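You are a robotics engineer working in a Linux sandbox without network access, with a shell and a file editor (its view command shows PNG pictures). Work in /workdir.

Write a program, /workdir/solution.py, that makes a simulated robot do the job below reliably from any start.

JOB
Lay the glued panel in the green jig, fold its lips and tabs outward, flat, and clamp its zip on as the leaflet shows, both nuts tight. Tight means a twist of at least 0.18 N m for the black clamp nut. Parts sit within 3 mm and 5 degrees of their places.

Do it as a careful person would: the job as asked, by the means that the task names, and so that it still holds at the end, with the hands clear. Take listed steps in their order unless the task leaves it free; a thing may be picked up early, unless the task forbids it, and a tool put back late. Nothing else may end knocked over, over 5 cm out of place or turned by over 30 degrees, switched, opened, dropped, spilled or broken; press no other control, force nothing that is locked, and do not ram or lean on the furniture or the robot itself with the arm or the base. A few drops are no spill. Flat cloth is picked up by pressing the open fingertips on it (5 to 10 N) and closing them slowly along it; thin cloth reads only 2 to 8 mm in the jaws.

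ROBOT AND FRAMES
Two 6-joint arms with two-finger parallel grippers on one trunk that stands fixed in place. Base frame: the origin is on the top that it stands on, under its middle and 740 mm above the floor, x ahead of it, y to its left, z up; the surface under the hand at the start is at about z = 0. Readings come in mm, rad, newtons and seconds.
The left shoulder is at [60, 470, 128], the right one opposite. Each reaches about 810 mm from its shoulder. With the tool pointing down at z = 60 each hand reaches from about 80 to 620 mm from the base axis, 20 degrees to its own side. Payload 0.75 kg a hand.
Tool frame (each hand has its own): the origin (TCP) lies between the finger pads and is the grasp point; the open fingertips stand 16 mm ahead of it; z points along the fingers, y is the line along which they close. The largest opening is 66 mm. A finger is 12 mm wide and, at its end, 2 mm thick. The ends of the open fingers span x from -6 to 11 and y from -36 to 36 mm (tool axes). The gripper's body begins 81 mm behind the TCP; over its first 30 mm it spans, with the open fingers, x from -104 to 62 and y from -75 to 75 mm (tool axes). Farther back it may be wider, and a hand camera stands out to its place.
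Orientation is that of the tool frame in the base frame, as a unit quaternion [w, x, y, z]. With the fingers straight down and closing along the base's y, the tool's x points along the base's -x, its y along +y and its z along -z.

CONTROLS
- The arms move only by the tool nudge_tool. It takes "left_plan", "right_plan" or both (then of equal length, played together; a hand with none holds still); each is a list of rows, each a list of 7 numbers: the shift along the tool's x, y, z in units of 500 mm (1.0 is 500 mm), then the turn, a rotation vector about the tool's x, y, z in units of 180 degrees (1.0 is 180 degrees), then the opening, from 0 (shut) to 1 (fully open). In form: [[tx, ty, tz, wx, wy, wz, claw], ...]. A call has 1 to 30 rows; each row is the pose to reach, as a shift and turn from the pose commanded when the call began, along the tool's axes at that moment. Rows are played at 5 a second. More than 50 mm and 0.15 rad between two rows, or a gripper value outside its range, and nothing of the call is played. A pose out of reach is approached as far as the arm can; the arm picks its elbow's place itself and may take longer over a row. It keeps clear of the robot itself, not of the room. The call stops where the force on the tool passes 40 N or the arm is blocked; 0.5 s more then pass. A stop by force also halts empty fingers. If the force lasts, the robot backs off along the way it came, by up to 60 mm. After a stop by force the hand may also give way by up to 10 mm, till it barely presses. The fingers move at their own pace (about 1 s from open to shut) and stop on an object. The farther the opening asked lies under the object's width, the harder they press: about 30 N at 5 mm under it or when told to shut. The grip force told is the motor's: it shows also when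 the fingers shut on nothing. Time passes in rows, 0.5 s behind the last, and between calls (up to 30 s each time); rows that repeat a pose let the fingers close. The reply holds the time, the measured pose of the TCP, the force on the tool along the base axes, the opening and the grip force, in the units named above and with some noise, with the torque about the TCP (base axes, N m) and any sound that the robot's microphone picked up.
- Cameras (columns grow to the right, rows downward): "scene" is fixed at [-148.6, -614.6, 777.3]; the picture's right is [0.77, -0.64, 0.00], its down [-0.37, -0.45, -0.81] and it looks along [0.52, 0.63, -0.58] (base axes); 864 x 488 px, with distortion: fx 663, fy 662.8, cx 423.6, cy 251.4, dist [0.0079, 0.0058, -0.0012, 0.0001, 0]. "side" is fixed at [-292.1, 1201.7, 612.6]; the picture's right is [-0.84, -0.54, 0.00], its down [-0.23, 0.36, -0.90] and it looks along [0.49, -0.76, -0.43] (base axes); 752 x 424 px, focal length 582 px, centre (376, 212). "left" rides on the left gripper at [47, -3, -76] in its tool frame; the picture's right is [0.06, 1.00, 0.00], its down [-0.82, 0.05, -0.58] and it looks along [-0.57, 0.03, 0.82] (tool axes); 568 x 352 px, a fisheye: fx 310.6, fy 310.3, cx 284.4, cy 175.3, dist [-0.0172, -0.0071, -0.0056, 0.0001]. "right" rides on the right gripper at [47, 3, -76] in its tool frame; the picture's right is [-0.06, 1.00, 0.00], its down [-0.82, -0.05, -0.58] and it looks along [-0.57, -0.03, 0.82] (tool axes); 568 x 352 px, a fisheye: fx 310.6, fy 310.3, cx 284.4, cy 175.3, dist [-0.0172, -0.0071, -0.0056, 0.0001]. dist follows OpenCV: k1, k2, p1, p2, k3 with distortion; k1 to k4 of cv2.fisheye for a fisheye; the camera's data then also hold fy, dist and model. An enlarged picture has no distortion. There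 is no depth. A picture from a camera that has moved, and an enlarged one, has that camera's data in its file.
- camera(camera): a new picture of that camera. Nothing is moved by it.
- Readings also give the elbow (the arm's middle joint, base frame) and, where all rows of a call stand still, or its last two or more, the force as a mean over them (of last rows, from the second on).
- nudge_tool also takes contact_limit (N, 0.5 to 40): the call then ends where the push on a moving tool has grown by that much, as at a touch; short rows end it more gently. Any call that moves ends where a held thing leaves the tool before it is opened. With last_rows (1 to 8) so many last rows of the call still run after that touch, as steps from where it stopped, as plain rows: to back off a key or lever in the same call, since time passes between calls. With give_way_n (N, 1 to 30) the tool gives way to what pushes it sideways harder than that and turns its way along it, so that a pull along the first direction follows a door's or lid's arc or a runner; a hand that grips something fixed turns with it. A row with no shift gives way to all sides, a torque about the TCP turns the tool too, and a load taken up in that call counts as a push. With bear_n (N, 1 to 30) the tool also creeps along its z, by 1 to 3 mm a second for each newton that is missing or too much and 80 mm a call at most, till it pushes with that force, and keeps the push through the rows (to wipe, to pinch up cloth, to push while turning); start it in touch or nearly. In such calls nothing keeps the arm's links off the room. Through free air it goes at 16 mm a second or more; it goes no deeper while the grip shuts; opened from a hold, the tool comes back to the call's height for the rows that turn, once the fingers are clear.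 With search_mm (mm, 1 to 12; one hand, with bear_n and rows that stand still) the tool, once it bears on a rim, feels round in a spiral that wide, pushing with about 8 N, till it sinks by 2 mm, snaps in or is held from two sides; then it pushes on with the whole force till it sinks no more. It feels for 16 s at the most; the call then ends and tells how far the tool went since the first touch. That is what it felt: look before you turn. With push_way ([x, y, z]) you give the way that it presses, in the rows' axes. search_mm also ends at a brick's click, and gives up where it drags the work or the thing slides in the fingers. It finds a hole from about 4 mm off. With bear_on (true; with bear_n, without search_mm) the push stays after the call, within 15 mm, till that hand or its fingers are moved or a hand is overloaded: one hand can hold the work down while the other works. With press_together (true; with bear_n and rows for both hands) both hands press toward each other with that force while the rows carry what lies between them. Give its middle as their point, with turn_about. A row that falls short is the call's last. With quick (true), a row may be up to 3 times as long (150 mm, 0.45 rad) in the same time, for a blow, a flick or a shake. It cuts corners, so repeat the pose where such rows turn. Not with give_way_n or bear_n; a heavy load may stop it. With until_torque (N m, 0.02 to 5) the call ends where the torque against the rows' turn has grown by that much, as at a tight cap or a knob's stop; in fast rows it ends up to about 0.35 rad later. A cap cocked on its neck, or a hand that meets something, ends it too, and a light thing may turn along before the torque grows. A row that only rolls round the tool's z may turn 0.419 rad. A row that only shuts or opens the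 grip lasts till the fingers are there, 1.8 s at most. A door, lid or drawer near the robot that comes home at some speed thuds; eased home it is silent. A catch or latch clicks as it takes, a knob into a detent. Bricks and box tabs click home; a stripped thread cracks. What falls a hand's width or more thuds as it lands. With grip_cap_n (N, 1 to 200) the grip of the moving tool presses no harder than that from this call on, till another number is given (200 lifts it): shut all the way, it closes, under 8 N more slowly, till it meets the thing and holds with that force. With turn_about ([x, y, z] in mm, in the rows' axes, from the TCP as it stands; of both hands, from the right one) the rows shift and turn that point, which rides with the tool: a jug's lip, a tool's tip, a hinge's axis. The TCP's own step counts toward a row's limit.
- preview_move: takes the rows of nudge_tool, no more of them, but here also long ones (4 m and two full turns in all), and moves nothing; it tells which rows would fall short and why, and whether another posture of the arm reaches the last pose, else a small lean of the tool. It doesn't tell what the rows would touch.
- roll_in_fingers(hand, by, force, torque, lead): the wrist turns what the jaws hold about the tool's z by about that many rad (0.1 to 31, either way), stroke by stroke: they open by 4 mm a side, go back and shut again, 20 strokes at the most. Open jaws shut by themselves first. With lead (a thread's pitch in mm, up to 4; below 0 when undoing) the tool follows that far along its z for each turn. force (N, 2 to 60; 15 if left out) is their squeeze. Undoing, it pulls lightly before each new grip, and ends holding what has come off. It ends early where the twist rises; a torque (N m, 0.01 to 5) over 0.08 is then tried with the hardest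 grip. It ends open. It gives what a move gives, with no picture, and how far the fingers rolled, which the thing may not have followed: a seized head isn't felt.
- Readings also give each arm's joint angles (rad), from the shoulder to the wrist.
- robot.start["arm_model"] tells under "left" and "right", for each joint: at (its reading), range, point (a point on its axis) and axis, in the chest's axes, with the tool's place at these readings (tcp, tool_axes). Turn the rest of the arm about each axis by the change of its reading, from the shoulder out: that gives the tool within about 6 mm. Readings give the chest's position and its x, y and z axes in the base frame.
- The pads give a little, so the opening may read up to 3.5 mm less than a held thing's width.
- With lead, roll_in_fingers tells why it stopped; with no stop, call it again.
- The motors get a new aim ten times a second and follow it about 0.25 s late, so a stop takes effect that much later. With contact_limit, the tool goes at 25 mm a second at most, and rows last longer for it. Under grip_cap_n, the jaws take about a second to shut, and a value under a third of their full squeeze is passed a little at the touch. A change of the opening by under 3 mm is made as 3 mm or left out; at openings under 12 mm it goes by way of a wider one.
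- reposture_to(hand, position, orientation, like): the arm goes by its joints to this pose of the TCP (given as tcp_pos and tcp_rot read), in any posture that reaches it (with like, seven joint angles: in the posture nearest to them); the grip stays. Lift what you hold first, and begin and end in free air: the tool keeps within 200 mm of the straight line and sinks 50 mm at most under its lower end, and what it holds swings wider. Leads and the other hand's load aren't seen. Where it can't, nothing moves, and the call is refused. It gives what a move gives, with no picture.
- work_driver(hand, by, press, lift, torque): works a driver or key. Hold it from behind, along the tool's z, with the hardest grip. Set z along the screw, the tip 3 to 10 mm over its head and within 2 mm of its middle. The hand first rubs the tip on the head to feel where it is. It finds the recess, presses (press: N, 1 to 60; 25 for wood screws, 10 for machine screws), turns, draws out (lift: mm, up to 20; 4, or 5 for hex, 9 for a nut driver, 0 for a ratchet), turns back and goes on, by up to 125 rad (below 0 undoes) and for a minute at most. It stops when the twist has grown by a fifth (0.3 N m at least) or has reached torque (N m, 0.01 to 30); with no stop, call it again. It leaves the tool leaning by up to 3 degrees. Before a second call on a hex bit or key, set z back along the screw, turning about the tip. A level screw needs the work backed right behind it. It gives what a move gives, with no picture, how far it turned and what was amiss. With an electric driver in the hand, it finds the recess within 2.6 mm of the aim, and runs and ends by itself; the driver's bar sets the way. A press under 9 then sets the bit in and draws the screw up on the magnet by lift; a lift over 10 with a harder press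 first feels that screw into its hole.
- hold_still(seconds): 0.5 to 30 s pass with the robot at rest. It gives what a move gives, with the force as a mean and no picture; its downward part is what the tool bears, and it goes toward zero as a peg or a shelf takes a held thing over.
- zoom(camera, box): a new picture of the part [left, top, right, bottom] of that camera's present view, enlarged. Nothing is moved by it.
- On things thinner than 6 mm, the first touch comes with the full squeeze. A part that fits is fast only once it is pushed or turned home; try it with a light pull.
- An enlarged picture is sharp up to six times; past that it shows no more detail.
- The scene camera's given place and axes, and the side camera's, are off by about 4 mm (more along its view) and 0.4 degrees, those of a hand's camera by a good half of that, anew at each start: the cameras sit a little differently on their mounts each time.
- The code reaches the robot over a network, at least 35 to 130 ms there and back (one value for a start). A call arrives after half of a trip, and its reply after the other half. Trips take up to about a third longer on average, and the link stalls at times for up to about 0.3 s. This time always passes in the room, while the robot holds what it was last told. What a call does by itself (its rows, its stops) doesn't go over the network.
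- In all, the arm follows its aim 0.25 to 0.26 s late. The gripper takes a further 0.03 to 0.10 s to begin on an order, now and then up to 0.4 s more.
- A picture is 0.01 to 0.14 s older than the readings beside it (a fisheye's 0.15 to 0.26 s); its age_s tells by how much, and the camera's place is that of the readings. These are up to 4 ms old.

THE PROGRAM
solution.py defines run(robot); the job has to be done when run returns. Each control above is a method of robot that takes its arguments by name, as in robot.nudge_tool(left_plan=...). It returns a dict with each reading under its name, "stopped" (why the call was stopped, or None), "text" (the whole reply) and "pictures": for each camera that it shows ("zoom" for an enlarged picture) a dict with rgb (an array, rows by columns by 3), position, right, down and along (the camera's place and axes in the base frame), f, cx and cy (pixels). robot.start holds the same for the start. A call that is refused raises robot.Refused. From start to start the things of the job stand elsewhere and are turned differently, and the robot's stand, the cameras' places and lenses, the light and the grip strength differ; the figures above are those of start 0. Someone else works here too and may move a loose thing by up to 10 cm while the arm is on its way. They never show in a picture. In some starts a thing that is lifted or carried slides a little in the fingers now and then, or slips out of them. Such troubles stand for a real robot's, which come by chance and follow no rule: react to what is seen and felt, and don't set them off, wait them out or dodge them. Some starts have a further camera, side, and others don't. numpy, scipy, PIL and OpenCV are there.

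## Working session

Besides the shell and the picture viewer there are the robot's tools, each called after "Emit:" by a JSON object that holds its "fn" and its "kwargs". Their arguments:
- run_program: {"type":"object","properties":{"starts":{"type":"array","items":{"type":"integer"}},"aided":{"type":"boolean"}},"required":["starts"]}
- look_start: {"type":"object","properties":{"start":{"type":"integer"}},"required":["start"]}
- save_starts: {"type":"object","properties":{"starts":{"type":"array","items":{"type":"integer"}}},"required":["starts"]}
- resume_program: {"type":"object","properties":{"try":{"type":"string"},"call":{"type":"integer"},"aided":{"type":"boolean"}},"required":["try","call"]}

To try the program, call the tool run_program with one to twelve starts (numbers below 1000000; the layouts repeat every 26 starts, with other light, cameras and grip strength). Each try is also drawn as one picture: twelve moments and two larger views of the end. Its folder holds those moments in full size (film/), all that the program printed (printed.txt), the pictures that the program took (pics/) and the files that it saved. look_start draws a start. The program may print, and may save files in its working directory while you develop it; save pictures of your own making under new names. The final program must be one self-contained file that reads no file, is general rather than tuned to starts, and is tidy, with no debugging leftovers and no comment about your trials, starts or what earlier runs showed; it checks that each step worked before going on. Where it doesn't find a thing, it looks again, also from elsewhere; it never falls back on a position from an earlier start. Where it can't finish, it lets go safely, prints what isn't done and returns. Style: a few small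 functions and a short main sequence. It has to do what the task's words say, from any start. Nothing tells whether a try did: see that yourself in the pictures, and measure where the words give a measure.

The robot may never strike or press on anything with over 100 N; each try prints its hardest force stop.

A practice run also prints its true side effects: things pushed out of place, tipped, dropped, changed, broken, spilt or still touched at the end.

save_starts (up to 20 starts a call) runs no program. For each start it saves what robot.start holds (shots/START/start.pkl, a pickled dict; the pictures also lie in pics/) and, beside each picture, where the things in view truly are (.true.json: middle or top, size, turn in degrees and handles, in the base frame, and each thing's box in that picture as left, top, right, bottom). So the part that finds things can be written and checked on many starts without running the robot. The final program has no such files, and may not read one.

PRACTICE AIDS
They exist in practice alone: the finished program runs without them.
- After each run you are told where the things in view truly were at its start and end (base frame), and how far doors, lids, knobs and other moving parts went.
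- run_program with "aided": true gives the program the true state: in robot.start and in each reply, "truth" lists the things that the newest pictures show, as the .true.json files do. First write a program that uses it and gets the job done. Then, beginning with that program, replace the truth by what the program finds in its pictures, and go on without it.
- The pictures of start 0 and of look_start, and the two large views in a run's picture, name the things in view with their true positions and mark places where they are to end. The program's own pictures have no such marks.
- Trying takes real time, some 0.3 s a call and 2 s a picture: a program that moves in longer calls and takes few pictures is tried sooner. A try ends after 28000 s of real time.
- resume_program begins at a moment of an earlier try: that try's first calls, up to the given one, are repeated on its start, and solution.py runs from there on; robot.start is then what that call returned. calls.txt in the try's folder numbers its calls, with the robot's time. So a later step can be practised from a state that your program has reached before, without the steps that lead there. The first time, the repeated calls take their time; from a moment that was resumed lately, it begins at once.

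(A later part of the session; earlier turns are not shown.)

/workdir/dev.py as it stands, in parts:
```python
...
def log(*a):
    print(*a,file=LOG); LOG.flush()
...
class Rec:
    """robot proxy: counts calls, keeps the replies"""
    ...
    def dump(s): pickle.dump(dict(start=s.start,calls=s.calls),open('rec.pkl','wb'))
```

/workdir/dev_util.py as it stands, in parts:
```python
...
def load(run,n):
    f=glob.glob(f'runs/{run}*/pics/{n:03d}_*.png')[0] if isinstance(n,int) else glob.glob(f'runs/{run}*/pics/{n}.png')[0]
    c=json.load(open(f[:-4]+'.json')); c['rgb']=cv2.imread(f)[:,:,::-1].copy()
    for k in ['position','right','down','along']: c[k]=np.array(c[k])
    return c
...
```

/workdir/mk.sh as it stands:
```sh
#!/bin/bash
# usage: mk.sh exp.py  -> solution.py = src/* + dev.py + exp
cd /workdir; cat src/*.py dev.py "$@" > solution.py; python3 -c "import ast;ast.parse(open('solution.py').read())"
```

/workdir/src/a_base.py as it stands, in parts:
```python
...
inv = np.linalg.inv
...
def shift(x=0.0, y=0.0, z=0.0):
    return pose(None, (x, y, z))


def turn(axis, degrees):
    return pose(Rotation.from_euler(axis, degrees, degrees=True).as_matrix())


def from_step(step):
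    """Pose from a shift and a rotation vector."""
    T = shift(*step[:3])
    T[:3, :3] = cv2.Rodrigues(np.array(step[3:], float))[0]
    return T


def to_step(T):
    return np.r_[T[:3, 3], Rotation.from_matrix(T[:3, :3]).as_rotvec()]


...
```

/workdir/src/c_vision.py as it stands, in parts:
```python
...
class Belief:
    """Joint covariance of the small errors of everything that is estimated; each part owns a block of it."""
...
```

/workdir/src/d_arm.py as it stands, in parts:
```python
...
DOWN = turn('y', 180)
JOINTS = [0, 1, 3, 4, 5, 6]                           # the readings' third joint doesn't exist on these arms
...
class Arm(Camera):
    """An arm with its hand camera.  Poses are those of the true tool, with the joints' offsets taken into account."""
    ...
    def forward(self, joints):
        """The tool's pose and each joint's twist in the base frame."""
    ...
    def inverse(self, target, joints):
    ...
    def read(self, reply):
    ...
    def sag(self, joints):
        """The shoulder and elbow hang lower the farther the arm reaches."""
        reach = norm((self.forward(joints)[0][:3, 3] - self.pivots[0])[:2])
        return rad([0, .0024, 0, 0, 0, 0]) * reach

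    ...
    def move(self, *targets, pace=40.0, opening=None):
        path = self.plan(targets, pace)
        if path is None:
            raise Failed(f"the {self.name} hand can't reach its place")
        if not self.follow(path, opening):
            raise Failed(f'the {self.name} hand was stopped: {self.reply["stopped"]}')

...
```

View /workdir/v/m.png

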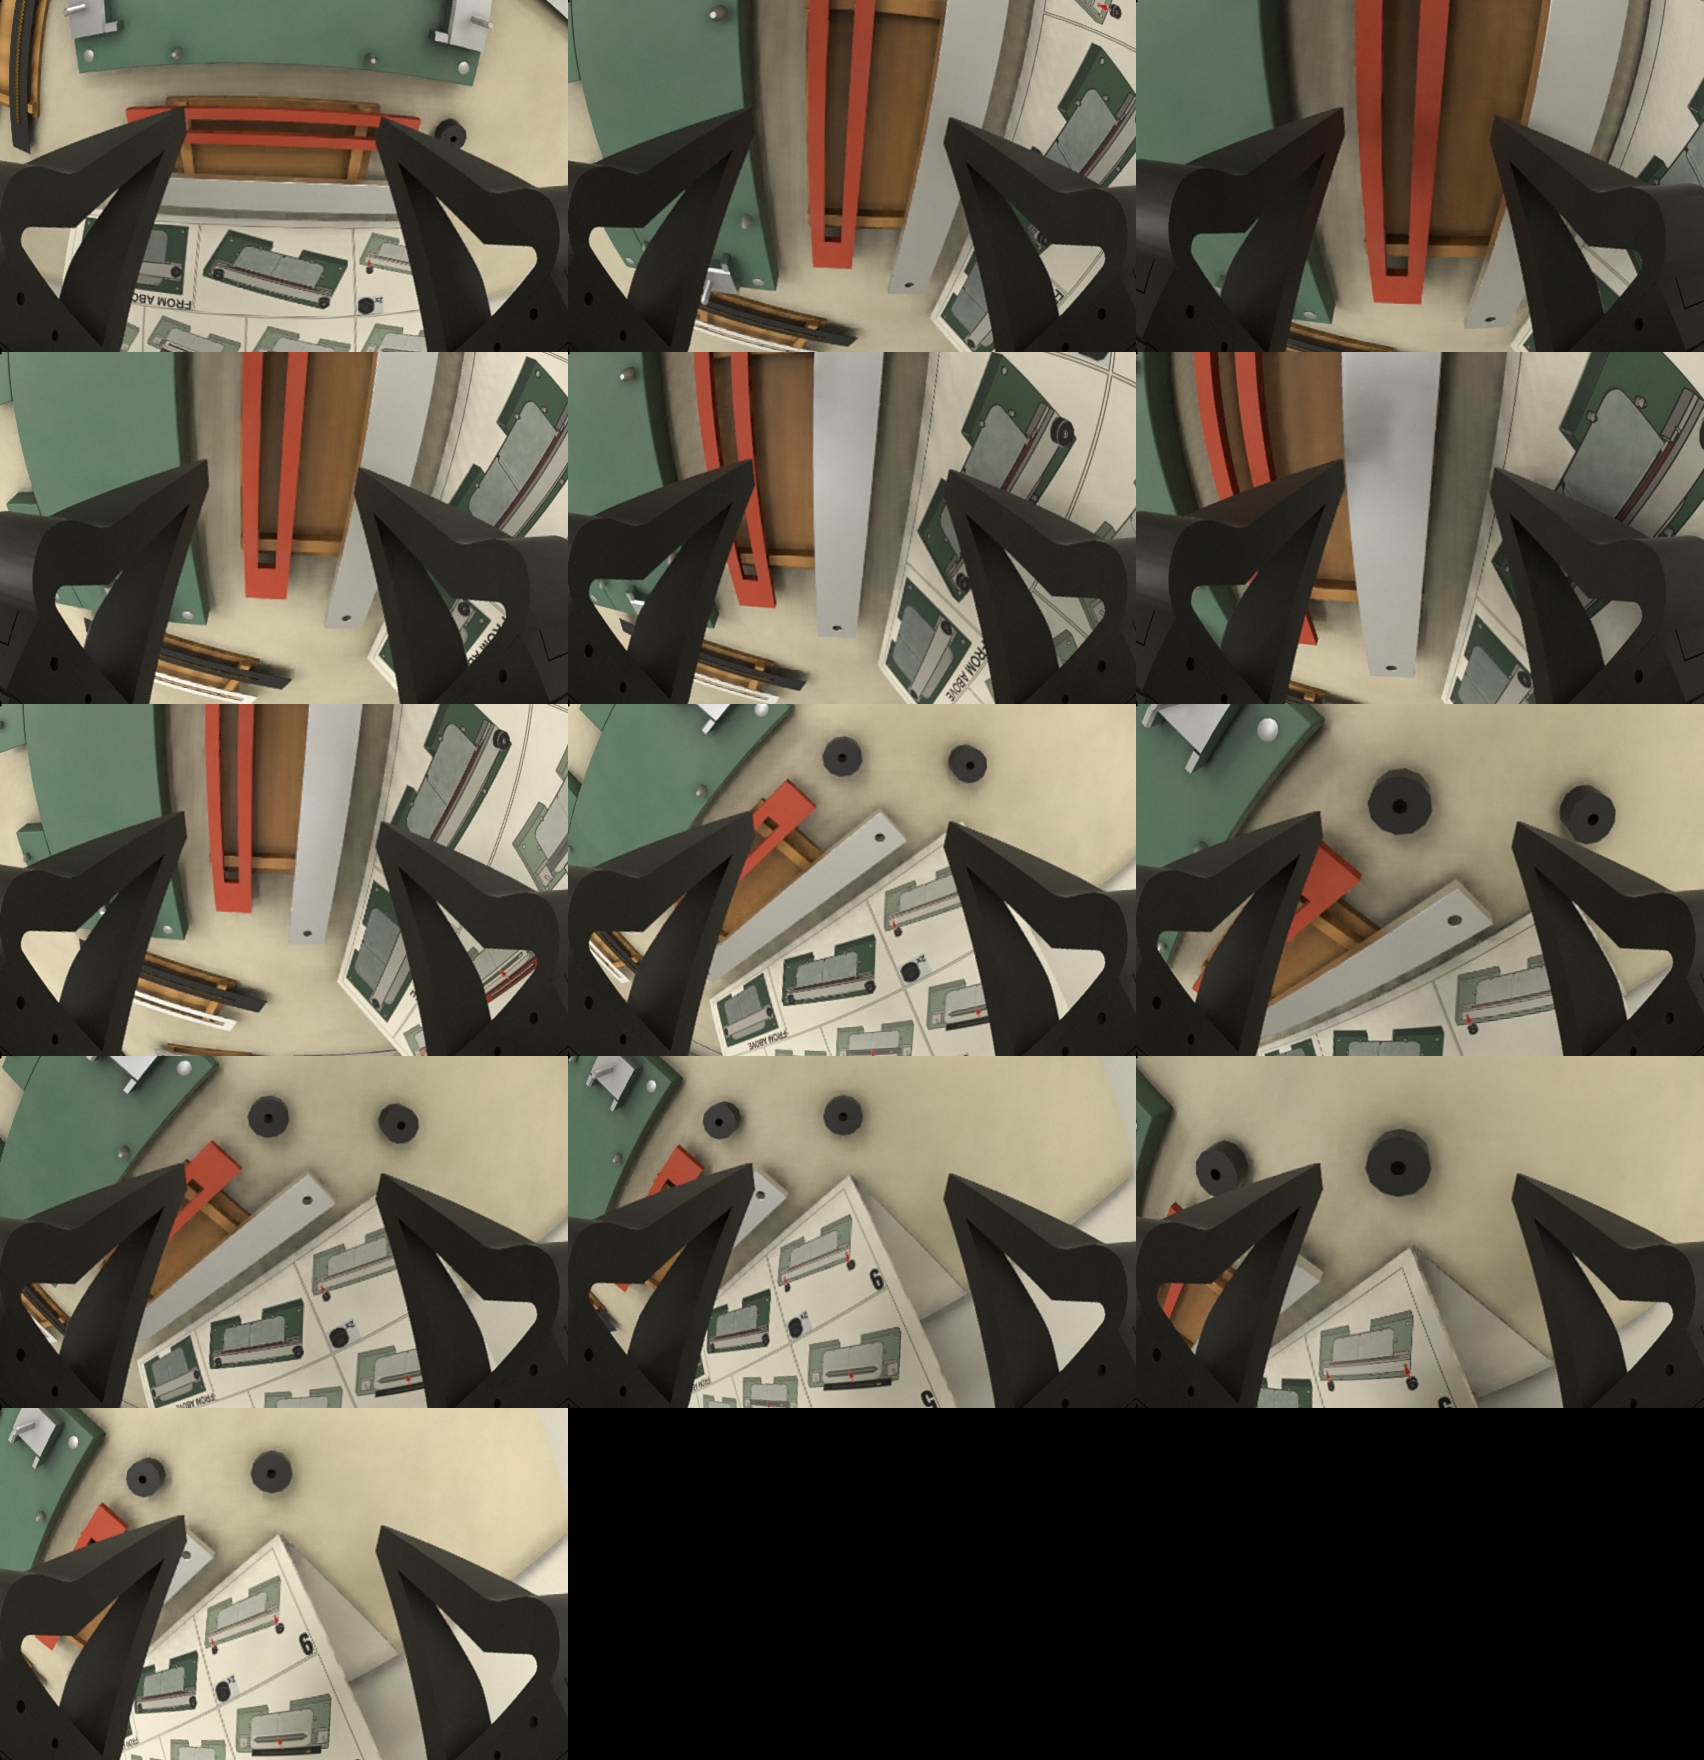

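View /workdir/v/m2.png

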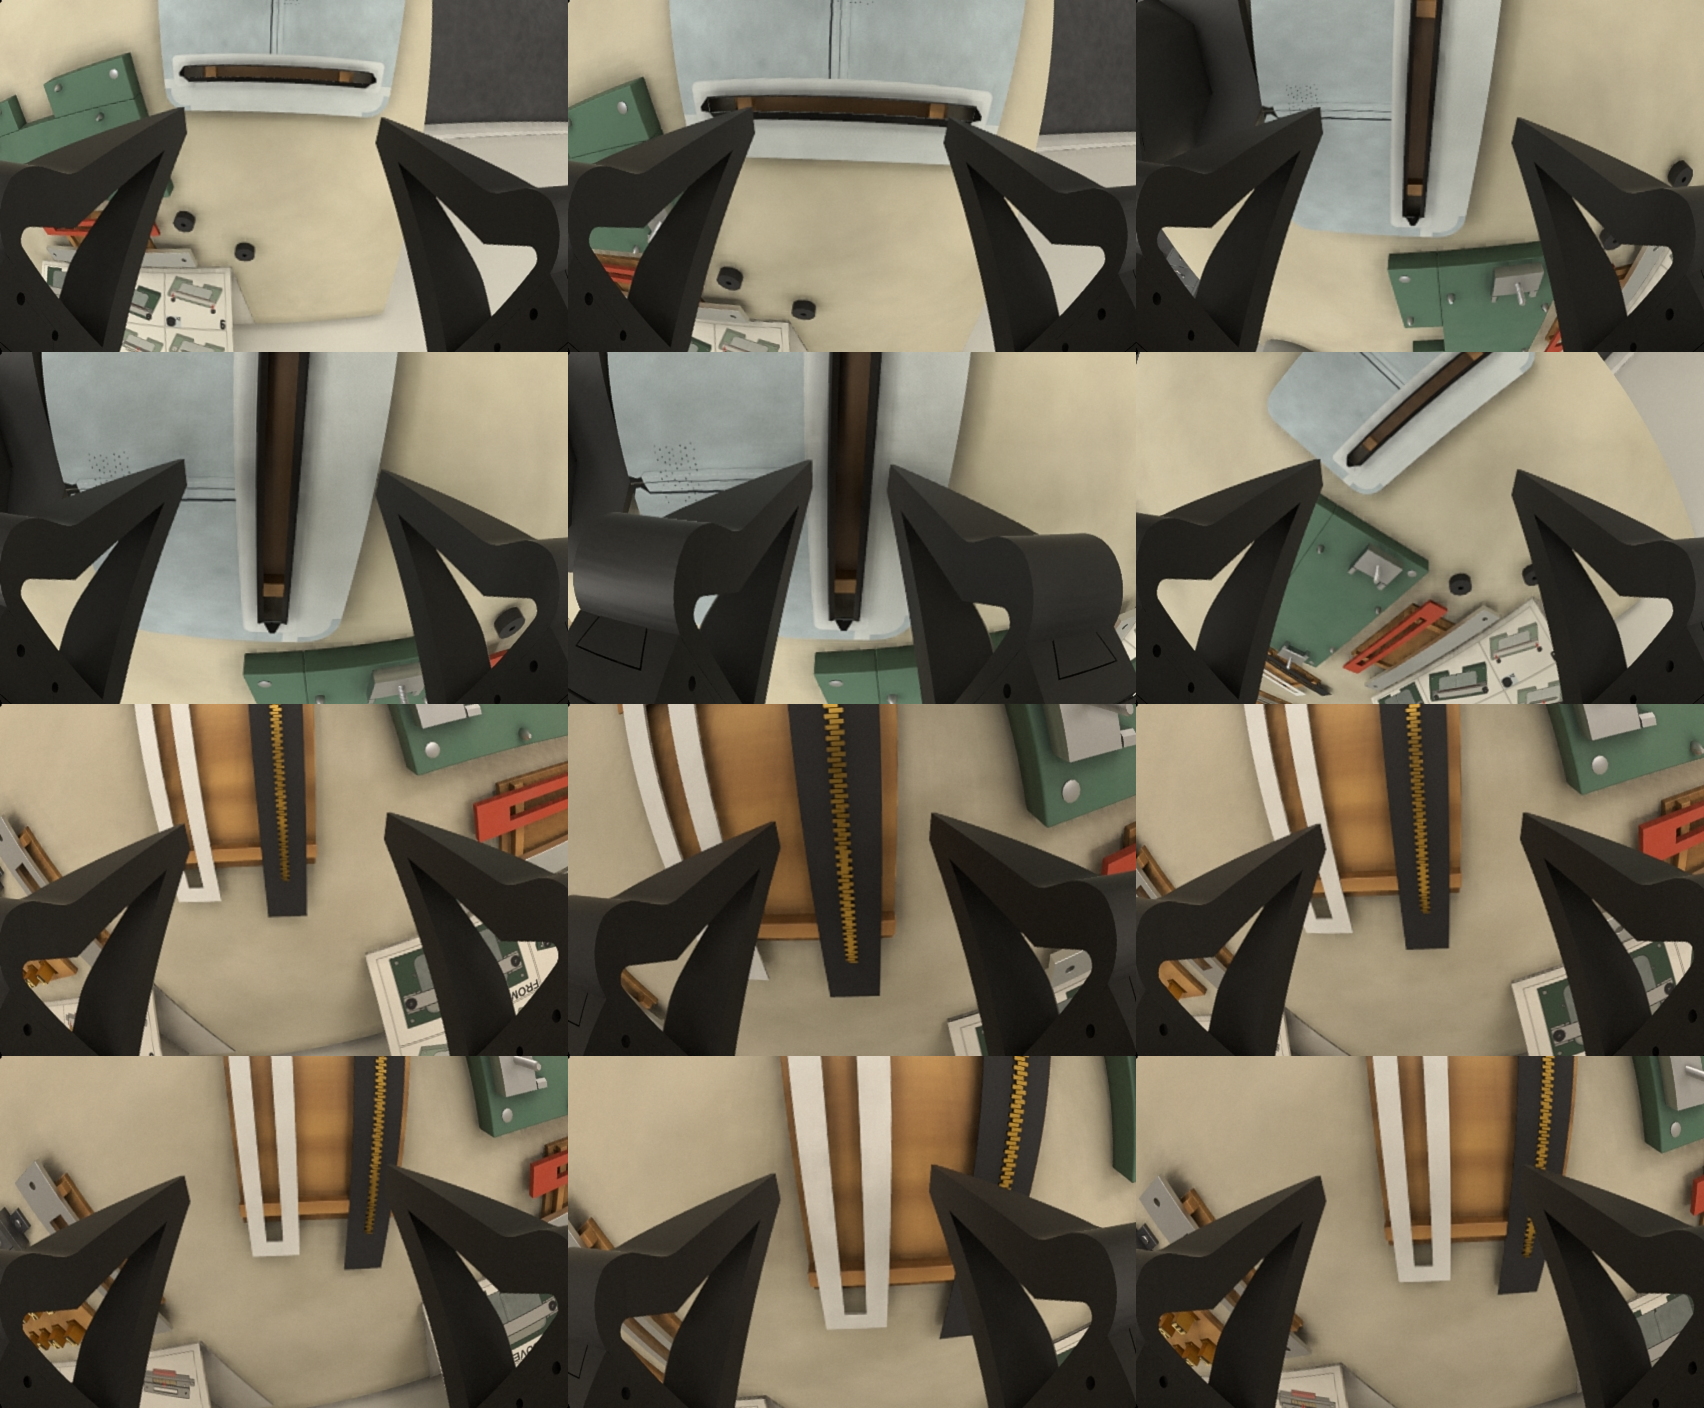

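```bash
cd /workdir && cat > off.py <<'EOF'
# offline helper: load src
import glob,pickle,os
for f in sorted(glob.glob('/workdir/src/*.py')): exec(compile(open(f).read(),f,'exec'))
np.set_printoptions(precision=2, suppress=True, linewidth=190)
def st(T):
    s=to_step(T); return np.r_[s[:3],np.degrees(s[3:])]
def rec(n): return pickle.load(open(glob.glob(f'/workdir/runs/{n:03d}_*/rec.pkl')[0],'rb'))
class Fake:
    def __init__(s,start): s.start=start
EOF
cat > m_set.py <<'EOF'
exec(open('off.py').read())
D=rec(9); rb=Fake(D['start']); B=Belief(); L=Arm(rb,B,'left')
C=L.forward(L.joints)[0]; qc=L.joints.copy(); q0=L.joints.copy()
print(D['start']['left_tcp_pos'],D['start']['left_tcp_rot'])
for n,(k,kw,r) in enumerate(D['calls']):
    if k=='nudge_tool' and 'left_plan' in kw:
        row=np.array(kw['left_plan'][-1][:6])*(500,500,500,np.pi,np.pi,np.pi)
        C=C@from_step(row); L.read(r); qn=L.inverse(C,L.joints)
        if n<48: print(n,len(kw['left_plan']),'dq',np.degrees(L.joints-q0),'dcmd',np.degrees(qn-qc),'lag',np.degrees(qn-L.joints))
        qc=qn; q0=L.joints.copy()
EOF
python3 m_set.py
```

```text
[357.4, 363.2, 299.5] [-0.005, 0.001, 1.0, 0.002]
2 8 dq [ 45.97  13.37   1.37  -0.2  -15.11  46.32] dcmd [ 45.68  14.07   0.42   0.43 -15.28  45.86] lag [-0.29  0.71 -0.94  0.62 -0.17 -0.46]
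4 15 dq [ -11.77   -4.81   17.65   -1.81  -13.47 -100.84] dcmd [ -11.83   -6.67   18.84   -1.88  -13.48 -100.98] lag [-0.35 -1.16  0.24  0.56 -0.18 -0.6 ]
6 22 dq [  7.54  11.93 -11.99  -0.08   0.4  142.18] dcmd [  7.89  13.68 -13.12  -0.09   0.85 142.61] lag [ 0.    0.59 -0.89  0.55  0.26 -0.17]
8 12 dq [  0.47  -0.87   5.22  -0.25  -3.9  -74.02] dcmd [  0.44  -3.13   6.75  -0.24  -4.79 -74.37] lag [-0.03 -1.68  0.64  0.56 -0.63 -0.53]
10 10 dq [ -9.21   9.85  -6.79   0.43  -3.58 -69.48] dcmd [ -9.21  11.67  -7.67   0.43  -3.26 -69.58] lag [-0.04  0.15 -0.24  0.56 -0.31 -0.62]
11 1 dq [ 0.03  0.11 -0.25 -0.1   0.25 -0.43] dcmd [ 0.26 -1.85  0.86 -0.34  0.43 -0.07] lag [ 0.2  -1.82  0.86  0.32 -0.13 -0.27]
12 1 dq [ 0.15 -0.09  0.65 -0.18 -0.07  0.23] dcmd [ 0.11 -0.15  0.28 -0.08  0.02  0.4 ] lag [ 0.16 -1.87  0.49  0.42 -0.05 -0.1 ]
13 1 dq [-0.05 -0.03 -0.13  0.13  0.15  0.23] dcmd [-0.28 -0.06 -0.84  0.34  0.09  0.13] lag [-0.07 -1.9  -0.21  0.63 -0.11 -0.19]
14 1 dq [-0.4  -0.59 -0.02 -0.23 -0.07 -0.32] dcmd [-0.46 -0.6   0.97 -0.66 -0.49 -0.65] lag [-0.14 -1.91  0.77  0.2  -0.53 -0.51]
15 1 dq [-0.02 -0.08  0.12 -0.26 -0.12 -0.24] dcmd [-0.05 -0.01  0.14 -0.12 -0.04 -0.02] lag [-0.17 -1.84  0.79  0.34 -0.44 -0.29]
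16 1 dq [-0.06 -0.01  0.34  0.05  0.01  0.25] dcmd [-0.02  1.85  0.01  0.33  0.44  0.4 ] lag [-0.13  0.02  0.47  0.62 -0.01 -0.14]
17 1 dq [ 0.14  0.01  0.07  0.02  0.03 -0.19] dcmd [ 0.28  0.07 -0.84  0.09  0.07 -0.4 ] lag [ 0.01  0.08 -0.44  0.7   0.02 -0.35]
18 1 dq [ 0.59  0.3  -1.13  0.32  0.47  0.93] dcmd [ 0.74  0.75 -1.33  0.19  0.4   1.2 ] lag [ 0.16  0.53 -0.64  0.56 -0.04 -0.07]
19 1 dq [ 0.17  0.77 -0.57 -0.33  0.1   0.29] dcmd [ 0.05  0.46 -0.2  -0.34 -0.44  0.03] lag [ 0.04  0.23 -0.27  0.55 -0.58 -0.33]
20 1 dq [-0.02  0.04 -0.04  0.08 -0.24 -0.04] dcmd [-0.29 -1.85  0.87  0.34 -0.19 -0.41] lag [-0.24 -1.66  0.64  0.81 -0.52 -0.69]
21 1 dq [-0.15 -0.07  0.45  0.3  -0.09 -0.25] dcmd [-0.11 -0.33  0.41  0.11  0.44 -0.22] lag [-0.2  -1.92  0.61  0.62  0.01 -0.66]
22 1 dq [-0.77  0.02 -0.2   0.57  0.65 -1.48] dcmd [-0.84 -0.15 -0.85  0.54  0.39 -1.22] lag [-0.27 -2.09 -0.04  0.59 -0.25 -0.4 ]
23 1 dq [-0.07 -0.3   0.09 -0.17 -0.12  0.15] dcmd [-0.02 -0.17  0.84 -0.34 -0.44  0.4 ] lag [-0.22 -1.96  0.71  0.42 -0.58 -0.16]
24 1 dq [ 0.1   0.02  0.38 -0.25 -0.37  0.21] dcmd [ 0.3   1.85  0.05 -0.05 -0.14  0.14] lag [-0.03 -0.14  0.38  0.62 -0.35 -0.23]
25 1 dq [-0.1   0.02  0.09  0.38 -0.04 -0.16] dcmd [-0.28  0.09 -0.83  0.34  0.44 -0.4 ] lag [-0.21 -0.06 -0.54  0.57  0.13 -0.47]
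26 1 dq [ 0.48 -0.39  0.21 -0.7  -0.29  0.66] dcmd [ 0.84 -2.29  1.22 -0.94 -0.78  1.23] lag [ 0.15 -1.96  0.46  0.33 -0.36  0.11]
27 1 dq [ 0.05 -0.07  0.07 -0.    0.    0.05] dcmd [ 0.14 -0.05  0.15 -0.09 -0.04  0.27] lag [ 0.24 -1.94  0.55  0.25 -0.39  0.32]
28 1 dq [ 0.35 -0.1   0.36 -0.39 -0.3   0.59] dcmd [ 0.1   1.63  0.07 -0.08 -0.03  0.21] lag [-0.   -0.2   0.26  0.56 -0.13 -0.05]
29 1 dq [-0.01  0.08 -0.23  0.29  0.33 -0.21] dcmd [-0.28  0.21 -0.83  0.34  0.44 -0.4 ] lag [-0.28 -0.08 -0.34  0.61 -0.02 -0.24]
30 1 dq [-0.01  0.45 -1.14  0.27  0.77  0.03] dcmd [ 0.29  0.79 -1.22  0.25  0.82 -0.02] lag [ 0.02  0.26 -0.42  0.59  0.03 -0.28]
31 1 dq [ 0.07  0.45 -0.32 -0.21  0.13 -0.02] dcmd [ 0.03  0.35 -0.08 -0.27 -0.44 -0.04] lag [-0.01  0.15 -0.18  0.53 -0.54 -0.31]
32 1 dq [ 0.03 -0.04  0.09 -0.04 -0.27  0.05] dcmd [-0.29 -1.85  0.86  0.27 -0.16 -0.03] lag [-0.33 -1.66  0.6   0.84 -0.43 -0.39]
33 1 dq [ 0.02  0.02  0.22  0.16 -0.02  0.13] dcmd [-0.07 -0.06  0.16  0.23  0.44 -0.08] lag [-0.42 -1.74  0.54  0.91  0.03 -0.6 ]
34 1 dq [-0.57 -0.21  0.66  0.49 -0.43 -1.06] dcmd [-0.53 -0.38  0.76  0.58 -0.92 -1.17] lag [-0.38 -1.91  0.63  0.99 -0.45 -0.71]
35 1 dq [-0.09 -0.36  0.29  0.56 -0.35 -0.29] dcmd [ 0.28 -0.18  0.04  0.09 -0.05 -0.1 ] lag [-0.01 -1.73  0.38  0.52 -0.15 -0.52]
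36 1 dq [ 0.05  0.03 -0.07 -0.33  0.31 -0.07] dcmd [ 0.15  1.84 -0.85 -0.49  0.44  0.41] lag [ 0.08  0.08 -0.4   0.37 -0.02 -0.04]
37 1 dq [ 0.09  0.   -0.33 -0.15  0.12  0.22] dcmd [ 0.08  0.15 -0.19 -0.14 -0.16  0.26] lag [ 0.08  0.23 -0.26  0.38 -0.31  0.01]
38 1 dq [-0.31  0.01  0.21 -0.93  0.24  0.2 ] dcmd [-0.51 -1.9   1.2  -0.96  0.33  0.05] lag [-0.12 -1.68  0.73  0.35 -0.22 -0.13]
39 1 dq [ 0.09 -0.02  0.29 -0.21 -0.01  0.01] dcmd [ 0.28 -0.07  0.27 -0.01 -0.44 -0.4 ] lag [ 0.07 -1.73  0.71  0.55 -0.65 -0.54]
40 1 dq [-0.01  0.04 -0.03  0.33 -0.29 -0.45] dcmd [-0.03 -0.06 -0.54  0.34 -0.18 -0.15] lag [ 0.05 -1.82  0.21  0.57 -0.55 -0.25]
41 1 dq [ 0.07 -0.03  0.07 -0.24 -0.    0.32] dcmd [ 0.03 -0.09  0.54 -0.35  0.44  0.4 ] lag [ 0.01 -1.88  0.68  0.46 -0.1  -0.17]
42 15 dq [ -4.79   1.23 -18.17   0.7   16.56  85.33] dcmd [ -5.06   3.13 -19.01   0.71  16.61  85.56] lag [-0.26  0.02 -0.16  0.47 -0.05  0.06]
44 15 dq [ -6.73   7.85  -1.55  -0.26  -6.74 -96.59] dcmd [ -6.53   8.26  -2.03  -0.42  -6.73 -96.75] lag [-0.06  0.43 -0.63  0.31 -0.04 -0.1 ]
46 2 dq [ 1.7   5.91 -1.32  0.18 -4.28  1.66] dcmd [ 1.96  5.72 -1.07  0.36 -4.76  2.05] lag [ 0.2   0.24 -0.38  0.49 -0.52  0.29]
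```

```bash
cd /workdir && cat > e2.py <<'EOF'
def main(robot):
    B=Belief(); L=Arm(robot,B,'left')
    L.move(shift(330,110,120)@turn('z',-90)@DOWN)
    robot.hold_still(seconds=2)
    def raw(dq,n=1):
        global qc
        step=to_step(inv(L.forward(qc)[0])@L.forward(qc+dq)[0]); qc=qc+dq
        L.read(robot.nudge_tool(left_plan=[[*map(float,step/(500,500,500,np.pi,np.pi,np.pi)),1.0]]*n))
    global qc
    qc=L.joints+L.tension-L.sag(L.joints); q0=qc.copy()
    def show(tag): log(tag,round(L.reply['t'],2),'q',np.degrees(L.joints-q0),'c',np.degrees(qc-q0),'F',L.force, np.degrees(np.array(L.reply['left_joint angles'])[JOINTS]-q0))
    w=L.play
    for f in [3,1,.3,0,-1,-1,-.3,-.5,-2,1,1,.3,.3]:
        raw(f*w); show(f)
        for s in (.5,.5,3):
            L.read(robot.hold_still(seconds=s)); show('  h')
EOF
./mk.sh e2.py
```

```text
(no output)
```

Emit:
{"fn": "run_program", "kwargs": {"starts": [4]}}

```text
start 4: the program crashed; ended at 0 s after 0 calls; force stops 0; side effects: none; picture: runs/010_start4/film.png
truly, at the start (base frame, mm): glued purse panel middle [232.0, 416.0, 15.0], turned -99.0 degrees; black zip middle [355.0, -118.0, 17.0], turned -20.0 degrees; white stiffener frame middle [332.0, -179.0, 15.0], turned -20.0 degrees; red press pad middle [438.0, 115.0, 17.0], turned -90.0 degrees; press bar middle [502.0, 115.0, 18.0], turned -90.0 degrees; black clamp nut middle [439.0, 270.0, 8.0], turned 130.0 degrees; black clamp nut middle [502.0, 337.0, 8.0], turned -74.0 degrees; letter e type middle [388.0, -467.0, 20.0], turned -90.0 degrees; letter r type middle [388.0, -511.0, 20.0], turned 90.0 degrees; letter t type middle [442.0, -489.0, 20.0], turned -90.0 degrees; letter m type middle [442.0, -533.0, 20.0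], turned -90.0 degrees; slotted plate middle [370.0, -365.0, 17.0], turned 0.0 degrees; type board middle [415.0, -555.0, 5.0], turned -90.0 degrees; plate rest middle [370.0, -365.0, 7.0], turned -90.0 degrees; leaflet middle [609.0, -555.0, 133.0], turned -90.0 degrees; upper window lip middle [269.0, 410.0, 19.0], turned to 68.0 degrees (shut 0.0, open 110.0)
truly, at the end (base frame, mm): glued purse panel middle [232.0, 416.0, 15.0], turned -99.0 degrees; black zip middle [355.0, -118.0, 17.0], turned -20.0 degrees; white stiffener frame middle [332.0, -179.0, 15.0], turned -20.0 degrees; red press pad middle [438.0, 115.0, 17.0], turned -90.0 degrees; press bar middle [502.0, 115.0, 18.0], turned -90.0 degrees; black clamp nut middle [439.0, 270.0, 8.0], turned 130.0 degrees; black clamp nut middle [502.0, 337.0, 8.0], turned -74.0 degrees; letter e type middle [388.0, -467.0, 20.0], turned -90.0 degrees; letter r type middle [388.0, -511.0, 20.0], turned 90.0 degrees; letter t type middle [442.0, -489.0, 20.0], turned -90.0 degrees; letter m type middle [442.0, -533.0, 20.0], turned -90.0 degrees; slotted plate middle [370.0, -365.0, 17.0], turned 0.0 degrees; type board middle [415.0, -555.0, 5.0], turned -90.0 degrees; plate rest middle [370.0, -365.0, 7.0], turned -90.0 degrees; leaflet middle [609.0, -555.0, 133.0], turned -90.0 degrees; upper window lip middle [269.0, 410.0, 19.0], turned to 68.0 degrees (shut 0.0, open 110.0)
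truly, parts that move: upper window lip turns from 0 (shut) to 110 (open) degrees: 68 at the start, 68 to 68 on the way, 68 at the end
Traceback (most recent call last):
KeyError: 'run'
```

```bash
cd /workdir && cat runs/010*/log.txt
```

```text
(no output)
```

```bash
cd /workdir && wc solution.py runs/010*/solution.py; grep -n "^def run" solution.py runs/010*/solution.py; python3 - <<'EOF'
import pickle
D=pickle.load(open('runs/009_start4/rec.pkl','rb'))
for t in D['start']['truth']:
    print(t)
EOF
```

```text
  665  3643 30530 solution.py
  665  3643 30530 runs/010_start4/solution.py
 1330  7286 61060 total
{'name': 'glued purse panel', 'centre': [232.0, 416.0, 15.0], 'size': [210.0, 139.0, 1.0], 'yaw': -99.0, 'tilt': 0, 'foot_top_z': [14.0, 15.0]}
{'name': 'black zip', 'centre': [355.0, -118.0, 17.0], 'size': [232.0, 30.0, 5.0], 'yaw': -20.0, 'tilt': 0, 'foot_top_z': [14.0, 19.0]}
{'name': 'white stiffener frame', 'centre': [332.0, -179.0, 15.0], 'size': [196.0, 34.0, 2.0], 'yaw': -20.0, 'tilt': 0, 'foot_top_z': [14.0, 16.0]}
{'name': 'red press pad', 'centre': [438.0, 115.0, 17.0], 'size': [232.0, 30.0, 6.0], 'yaw': -90.0, 'tilt': 0, 'foot_top_z': [14.0, 20.0]}
{'name': 'press bar', 'centre': [502.0, 115.0, 18.0], 'size': [298.0, 32.0, 8.0], 'yaw': -90.0, 'tilt': 0, 'foot_top_z': [14.0, 22.0]}
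{'name': 'black clamp nut', 'centre': [439.0, 270.0, 8.0], 'size': [28.0, 28.0, 15.0], 'yaw': 130.0, 'tilt': 0, 'foot_top_z': [0.0, 15.0]}
{'name': 'black clamp nut', 'centre': [502.0, 337.0, 8.0], 'size': [28.0, 28.0, 15.0], 'yaw': -74.0, 'tilt': 0, 'foot_top_z': [0.0, 15.0]}
{'name': 'letter e type', 'centre': [388.0, -467.0, 20.0], 'size': [13.0, 24.0, 28.0], 'yaw': -90.0, 'tilt': 0, 'foot_top_z': [6.0, 34.0]}
{'name': 'letter r type', 'centre': [388.0, -511.0, 20.0], 'size': [15.0, 24.0, 28.0], 'yaw': 90.0, 'tilt': 0, 'foot_top_z': [6.0, 34.0]}
{'name': 'letter t type', 'centre': [442.0, -489.0, 20.0], 'size': [14.0, 24.0, 28.0], 'yaw': -90.0, 'tilt': 0, 'foot_top_z': [6.0, 34.0]}
{'name': 'letter m type', 'centre': [442.0, -533.0, 20.0], 'size': [20.0, 24.0, 28.0], 'yaw': -90.0, 'tilt': 0, 'foot_top_z': [6.0, 34.0]}
{'name': 'slotted plate', 'centre': [370.0, -365.0, 17.0], 'size': [200.0, 40.0, 5.0], 'yaw': 0.0, 'tilt': 0, 'foot_top_z': [14.0, 19.0]}
{'name': 'type board', 'centre': [415.0, -555.0, 5.0], 'size': [224.0, 100.0, 10.0], 'yaw': -90.0, 'tilt': 0, 'foot_top_z': [0.0, 10.0]}
{'name': 'plate rest', 'centre': [370.0, -365.0, 7.0], 'size': [52.0, 150.0, 14.0], 'yaw': -90.0, 'tilt': 0, 'foot_top_z': [0.0, 14.0]}
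{'name': 'leaflet', 'centre': [609.0, -555.0, 133.0], 'size': [420.0, 193.0, 265.0], 'yaw': -90.0, 'tilt': 0, 'foot_top_z': [0.0, 265.0]}
{'name': 'upper window lip', 'centre': [269.0, 410.0, 19.0], 'moves': 'turns', 'axis': [-0.15, -0.99, 0.0], 'pivot': [268.0, 410.0, 16.0], 'now': 68.0, 'shut_open': [0.0, 110.0]}
```

```bash
cd /workdir && cat >> dev.py <<'EOF'
def run(robot):
    robot=Rec(robot)
    try: main(robot)
    finally: robot.dump()
EOF
sed -i '1,4d' e1.py; head -3 e1.py; ./mk.sh e2.py; grep -n "^def run" solution.py
```

```text
def main(robot):
    B=Belief(); scene=Camera(robot,B,'scene'); L=Arm(robot,B,'left'); R=Arm(robot,B,'right'); jig=Thing(B,JIG)
    log('table',scene.table,L.table,R.table)
650:def run(robot):
```

Emit:
{"fn": "run_program", "kwargs": {"starts": [4], "aided": true}}

```text
start 4: the program ran to its end; ended at 94 s after 54 calls; force stops 0; side effects: none; picture: runs/011_start4/film.png
truly, at the start (base frame, mm): glued purse panel middle [232.0, 416.0, 15.0], turned -99.0 degrees; black zip middle [355.0, -118.0, 17.0], turned -20.0 degrees; white stiffener frame middle [332.0, -179.0, 15.0], turned -20.0 degrees; red press pad middle [438.0, 115.0, 17.0], turned -90.0 degrees; press bar middle [502.0, 115.0, 18.0], turned -90.0 degrees; black clamp nut middle [439.0, 270.0, 8.0], turned 130.0 degrees; black clamp nut middle [502.0, 337.0, 8.0], turned -74.0 degrees; letter e type middle [388.0, -467.0, 20.0], turned -90.0 degrees; letter r type middle [388.0, -511.0, 20.0], turned 90.0 degrees; letter t type middle [442.0, -489.0, 20.0], turned -90.0 degrees; letter m type middle [442.0, -533.0, 20.0], turned -90.0 degrees; slotted plate middle [370.0, -365.0, 17.0], turned 0.0 degrees; type board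 middle [415.0, -555.0, 5.0], turned -90.0 degrees; plate rest middle [370.0, -365.0, 7.0], turned -90.0 degrees; leaflet middle [609.0, -555.0, 133.0], turned -90.0 degrees; upper window lip middle [269.0, 410.0, 19.0], turned to 68.0 degrees (shut 0.0, open 110.0)
truly, at the end (base frame, mm): glued purse panel middle [232.0, 416.0, 15.0], turned -99.0 degrees; black zip middle [355.0, -118.0, 17.0], turned -20.0 degrees; white stiffener frame middle [332.0, -179.0, 15.0], turned -20.0 degrees; red press pad middle [438.0, 115.0, 17.0], turned -90.0 degrees; press bar middle [502.0, 115.0, 18.0], turned -90.0 degrees; black clamp nut middle [439.0, 270.0, 8.0], turned 130.0 degrees; black clamp nut middle [502.0, 337.0, 8.0], turned -74.0 degrees; bar rest middle [470.0, 115.0, 7.0], turned -90.0 degrees; letter e type middle [388.0, -467.0, 20.0], turned -90.0 degrees; letter r type middle [388.0, -511.0, 20.0], turned 90.0 degrees; letter t type middle [442.0, -489.0, 20.0], turned -90.0 degrees; letter m type middle [442.0, -533.0, 20.0], turned -90.0 degrees; slotted plate middle [370.0, -365.0, 17.0], turned 0.0 degrees; type board middle [415.0, -555.0, 5.0], turned -90.0 degrees; plate rest middle [370.0, -365.0, 7.0], turned -90.0 degrees; leaflet middle [609.0, -555.0, 133.0], turned -90.0 degrees
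truly, parts that move: upper window lip turns from 0 (shut) to 110 (open) degrees: 68 at the start, 68 to 68 on the way, 68 at the end
```

```bash
cd /workdir && cat runs/011*/log.txt
```

```text
3 7.1 q [0.26 2.99 0.77 0.42 0.21 0.19] c [0.42 2.76 1.26 0.51 0.66 0.6 ] F [ 1.9 -1.6  3.3] [0.3  2.9  0.88 0.41 0.2  0.27]
  h 8.2 q [0.31 2.97 1.01 0.44 0.11 0.23] c [0.42 2.76 1.26 0.51 0.66 0.6 ] F [ 2.5 -2.1  3.5] [0.3  3.01 1.   0.41 0.2  0.27]
  h 9.3 q [0.31 2.94 1.13 0.44 0.01 0.23] c [0.42 2.76 1.26 0.51 0.66 0.6 ] F [ 1.4 -1.6  3.3] [0.3  3.01 1.   0.41 0.2  0.27]
  h 13.0 q [0.25 3.12 1.05 0.49 0.26 0.16] c [0.42 2.76 1.26 0.51 0.66 0.6 ] F [-0.1  0.2  2.7] [0.3  3.12 1.11 0.41 0.2  0.27]
1 13.9 q [0.6  3.97 1.18 0.44 0.33 0.51] c [0.56 3.68 1.68 0.68 0.88 0.8 ] F [ 0.  -0.2  2.8] [0.64 3.98 1.11 0.41 0.37 0.5 ]
  h 15.0 q [0.6  4.02 1.2  0.46 0.36 0.51] c [0.56 3.68 1.68 0.68 0.88 0.8 ] F [ 1.8 -1.6  2.5] [0.64 3.98 1.17 0.41 0.37 0.5 ]
  h 16.1 q [0.66 4.12 1.16 0.37 0.44 0.59] c [0.56 3.68 1.68 0.68 0.88 0.8 ] F [ 1.  -1.2  2.6] [0.64 3.98 1.17 0.41 0.37 0.5 ]
  h 19.7 q [0.65 4.08 1.38 0.38 0.37 0.5 ] c [0.56 3.68 1.68 0.68 0.88 0.8 ] F [-0.9  0.2  1.9] [0.64 4.1  1.28 0.41 0.37 0.5 ]
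0.3 20.5 q [0.65 4.16 1.35 0.4  0.44 0.49] c [0.6  3.96 1.81 0.73 0.95 0.86] F [ 1.  -2.2  3.7] [0.64 4.21 1.4  0.41 0.37 0.5 ]
  h 21.6 q [0.64 4.28 1.25 0.44 0.65 0.47] c [0.6  3.96 1.81 0.73 0.95 0.86] F [ 1.5 -1.4  3.2] [0.64 4.21 1.4  0.41 0.48 0.5 ]
  h 22.8 q [0.65 4.25 1.4  0.44 0.53 0.49] c [0.6  3.96 1.81 0.73 0.95 0.86] F [ 0.7 -1.1  3.1] [0.64 4.21 1.51 0.41 0.48 0.5 ]
  h 26.4 q [0.61 4.26 1.59 0.45 0.44 0.44] c [0.6  3.96 1.81 0.73 0.95 0.86] F [0.7 0.  2.3] [0.64 4.33 1.57 0.41 0.48 0.5 ]
0 27.2 q [0.62 4.25 1.65 0.45 0.39 0.45] c [0.6  3.96 1.81 0.73 0.95 0.86] F [1.1 0.4 2.5] [0.64 4.33 1.57 0.41 0.48 0.5 ]
  h 28.3 q [0.62 4.23 1.71 0.45 0.34 0.45] c [0.6  3.96 1.81 0.73 0.95 0.86] F [0.3 0.1 2.2] [0.64 4.33 1.57 0.41 0.48 0.5 ]
  h 29.4 q [0.68 4.4  1.5  0.38 0.63 0.53] c [0.6  3.96 1.81 0.73 0.95 0.86] F [-0.5 -0.2  1.7] [0.64 4.33 1.68 0.41 0.48 0.5 ]
  h 33.0 q [0.68 4.33 1.76 0.38 0.44 0.53] c [0.6  3.96 1.81 0.73 0.95 0.86] F [-0.1  1.3  1.8] [0.64 4.38 1.68 0.41 0.48 0.5 ]
-1 33.8 q [0.52 4.36 1.5  0.46 0.55 0.34] c [0.46 3.04 1.39 0.56 0.73 0.66] F [-1.7  1.5 -1.6] [0.52 4.38 1.51 0.41 0.48 0.38]
  h 35.0 q [0.47 4.4  1.39 0.45 0.61 0.3 ] c [0.46 3.04 1.39 0.56 0.73 0.66] F [-1.8  1.2 -1.3] [0.52 4.38 1.51 0.41 0.48 0.38]
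  h 36.1 q [0.48 4.31 1.5  0.42 0.37 0.32] c [0.46 3.04 1.39 0.56 0.73 0.66] F [-1.7  1.2 -0.6] [0.52 4.33 1.4  0.41 0.48 0.38]
  h 39.7 q [0.47 4.35 1.3  0.42 0.53 0.31] c [0.46 3.04 1.39 0.56 0.73 0.66] F [-0.7  0.8 -0.8] [0.52 4.33 1.4  0.41 0.37 0.38]
-1 40.5 q [0.47 4.27 1.37 0.15 0.35 0.38] c [0.32 2.12 0.97 0.39 0.51 0.46] F [ 0.1  0.  -4.1] [0.41 4.33 1.28 0.18 0.37 0.27]
  h 41.6 q [0.45 4.31 1.23 0.15 0.45 0.36] c [0.32 2.12 0.97 0.39 0.51 0.46] F [ 0.4 -1.1 -4.2] [0.41 4.33 1.28 0.12 0.37 0.27]
  h 42.7 q [0.45 4.28 1.16 0.13 0.43 0.37] c [0.32 2.12 0.97 0.39 0.51 0.46] F [ 0.5 -1.5 -3.7] [0.41 4.21 1.17 0.12 0.37 0.27]
  h 46.5 q [0.46 4.19 1.03 0.09 0.42 0.31] c [0.32 2.12 0.97 0.39 0.51 0.46] F [ 0.7 -2.7 -2.8] [0.41 4.21 1.11 0.12 0.37 0.27]
-0.3 47.3 q [0.36 4.17 0.91 0.3  0.41 0.24] c [0.28 1.84 0.84 0.34 0.44 0.4 ] F [-2.   2.6 -5.7] [0.3  4.1  1.   0.3  0.31 0.15]
  h 48.4 q [0.19 4.16 0.83 0.39 0.39 0.04] c [0.28 1.84 0.84 0.34 0.44 0.4 ] F [-1.7  1.3 -4.9] [0.24 4.1  0.88 0.3  0.31 0.1 ]
  h 49.5 q [0.24 4.12 0.8  0.25 0.35 0.05] c [0.28 1.84 0.84 0.34 0.44 0.4 ] F [-0.6  1.2 -4.5] [0.24 4.1  0.88 0.3  0.31 0.1 ]
  h 53.2 q [0.22 3.94 0.82 0.33 0.27 0.  ] c [0.28 1.84 0.84 0.34 0.44 0.4 ] F [ 0.1 -0.1 -3.9] [0.24 3.98 0.71 0.3  0.37 0.1 ]
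-0.5 54.0 q [0.21 4.03 0.68 0.1  0.36 0.06] c [0.21 1.38 0.63 0.26 0.33 0.3 ] F [-0.2  0.2 -6.4] [0.24 3.98 0.71 0.12 0.37 0.1 ]
  h 55.1 q [ 0.15  3.96  0.62  0.2   0.35 -0.02] c [0.21 1.38 0.63 0.26 0.33 0.3 ] F [ 0.6 -2.  -4.3] [0.24 3.93 0.71 0.12 0.31 0.1 ]
  h 56.2 q [ 0.15  3.89  0.62  0.18  0.3  -0.02] c [0.21 1.38 0.63 0.26 0.33 0.3 ] F [ 2.6 -2.6 -3.7] [0.24 3.93 0.59 0.12 0.31 0.1 ]
  h 59.8 q [0.2  3.8  0.52 0.15 0.27 0.03] c [0.21 1.38 0.63 0.26 0.33 0.3 ] F [ 1.6 -4.4 -2.9] [0.24 3.81 0.48 0.18 0.31 0.1 ]
-2 60.6 q [ 0.1   2.08  0.06 -0.12 -0.06 -0.08] c [-0.07 -0.46 -0.21 -0.08 -0.11 -0.1 ] F [-1.2  1.2 -4.6] [ 0.12  2.09  0.08 -0.16 -0.09 -0.02]
  h 61.7 q [ 0.19  2.06 -0.04 -0.25 -0.04  0.05] c [-0.07 -0.46 -0.21 -0.08 -0.11 -0.1 ] F [-0.9  0.7 -4.8] [ 0.12  1.98 -0.04 -0.16 -0.09 -0.02]
  h 62.8 q [ 0.12  2.01 -0.05 -0.15 -0.11 -0.05] c [-0.07 -0.46 -0.21 -0.08 -0.11 -0.1 ] F [ 0.1  0.  -5.4] [ 0.12  1.98 -0.04 -0.16 -0.09 -0.02]
  h 66.5 q [ 0.11  1.88 -0.25 -0.2  -0.12 -0.05] c [-0.07 -0.46 -0.21 -0.08 -0.11 -0.1 ] F [ 0.2 -2.1 -4.1] [ 0.12  1.92 -0.21 -0.16 -0.09 -0.02]
1 67.3 q [ 0.1   1.88 -0.28 -0.1  -0.22  0.08] c [0.07 0.46 0.21 0.09 0.11 0.1 ] F [ 2.9 -4.3  1. ] [ 0.12  1.92 -0.21 -0.11 -0.32 -0.02]
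  h 68.4 q [ 0.09  1.84 -0.2  -0.1  -0.26  0.07] c [0.07 0.46 0.21 0.09 0.11 0.1 ] F [ 1.3 -1.9  0. ] [ 0.12  1.81 -0.21 -0.11 -0.2  -0.02]
  h 69.5 q [ 0.09  1.89 -0.28 -0.08 -0.12  0.06] c [0.07 0.46 0.21 0.09 0.11 0.1 ] F [ 0.9 -1.3 -0.9] [ 0.12  1.81 -0.21 -0.11 -0.2  -0.02]
  h 73.2 q [ 0.08  1.85 -0.21 -0.08 -0.14  0.06] c [0.07 0.46 0.21 0.09 0.11 0.1 ] F [ 1.1 -1.2  0.2] [ 0.12  1.81 -0.21 -0.11 -0.2  -0.02]
1 74.3 q [ 0.28  1.85  0.27 -0.01 -0.17  0.08] c [0.21 1.38 0.63 0.26 0.33 0.3 ] F [ 2.8 -2.3  3.7] [ 0.24  1.81  0.31  0.01 -0.2   0.1 ]
  h 75.4 q [ 0.22  1.87  0.31  0.24 -0.16 -0.05] c [0.21 1.38 0.63 0.26 0.33 0.3 ] F [ 1.1 -2.6  2.9] [ 0.24  1.81  0.31  0.18 -0.2   0.1 ]
  h 76.5 q [ 0.21  1.8   0.42  0.12 -0.18 -0.02] c [0.21 1.38 0.63 0.26 0.33 0.3 ] F [0.  0.6 1.9] [ 0.24  1.92  0.37  0.18 -0.09 -0.02]
  h 80.2 q [ 0.25  1.91  0.41  0.16 -0.05  0.17] c [0.21 1.38 0.63 0.26 0.33 0.3 ] F [-1.4  0.3  0.5] [ 0.24  1.92  0.37  0.18 -0.09 -0.02]
0.3 81.0 q [ 0.23  1.99  0.44  0.21  0.18 -0.03] c [0.25 1.66 0.76 0.31 0.4  0.36] F [-3.1  4.   0. ] [ 0.24  1.98  0.48  0.18  0.2  -0.02]
  h 82.1 q [ 0.23  1.97  0.51  0.21  0.13 -0.03] c [0.25 1.66 0.76 0.31 0.4  0.36] F [-3.8  5.4  0.5] [ 0.24  1.98  0.37  0.18  0.2  -0.02]
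  h 83.2 q [ 0.23  1.98  0.52  0.21  0.12 -0.03] c [0.25 1.66 0.76 0.31 0.4  0.36] F [-3.   3.5  0.1] [ 0.24  1.98  0.37  0.18  0.2  -0.02]
  h 86.8 q [ 0.19  2.16  0.32  0.24  0.36 -0.07] c [0.25 1.66 0.76 0.31 0.4  0.36] F [-1.9  4.1  0.7] [ 0.24  2.09  0.37  0.18  0.31 -0.02]
0.3 87.7 q [ 0.18  2.23  0.56  0.25  0.16 -0.09] c [0.29 1.93 0.88 0.36 0.46 0.42] F [-1.1  1.8  1.2] [ 0.24  2.32  0.48  0.18  0.31 -0.02]
  h 88.8 q [ 0.17  2.38  0.42  0.29  0.38 -0.11] c [0.29 1.93 0.88 0.36 0.46 0.42] F [-1.4  2.8  1.4] [ 0.24  2.32  0.48  0.18  0.31 -0.02]
  h 89.9 q [ 0.17  2.42  0.4   0.29  0.36 -0.11] c [0.29 1.93 0.88 0.36 0.46 0.42] F [-1.6  1.7  1.4] [ 0.24  2.32  0.48  0.18  0.31 -0.02]
  h 93.6 q [ 0.2   2.44  0.5   0.31  0.35 -0.01] c [0.29 1.93 0.88 0.36 0.46 0.42] F [-1.5  2.7  0.9] [ 0.24  2.38  0.59  0.18  0.31 -0.02]
```

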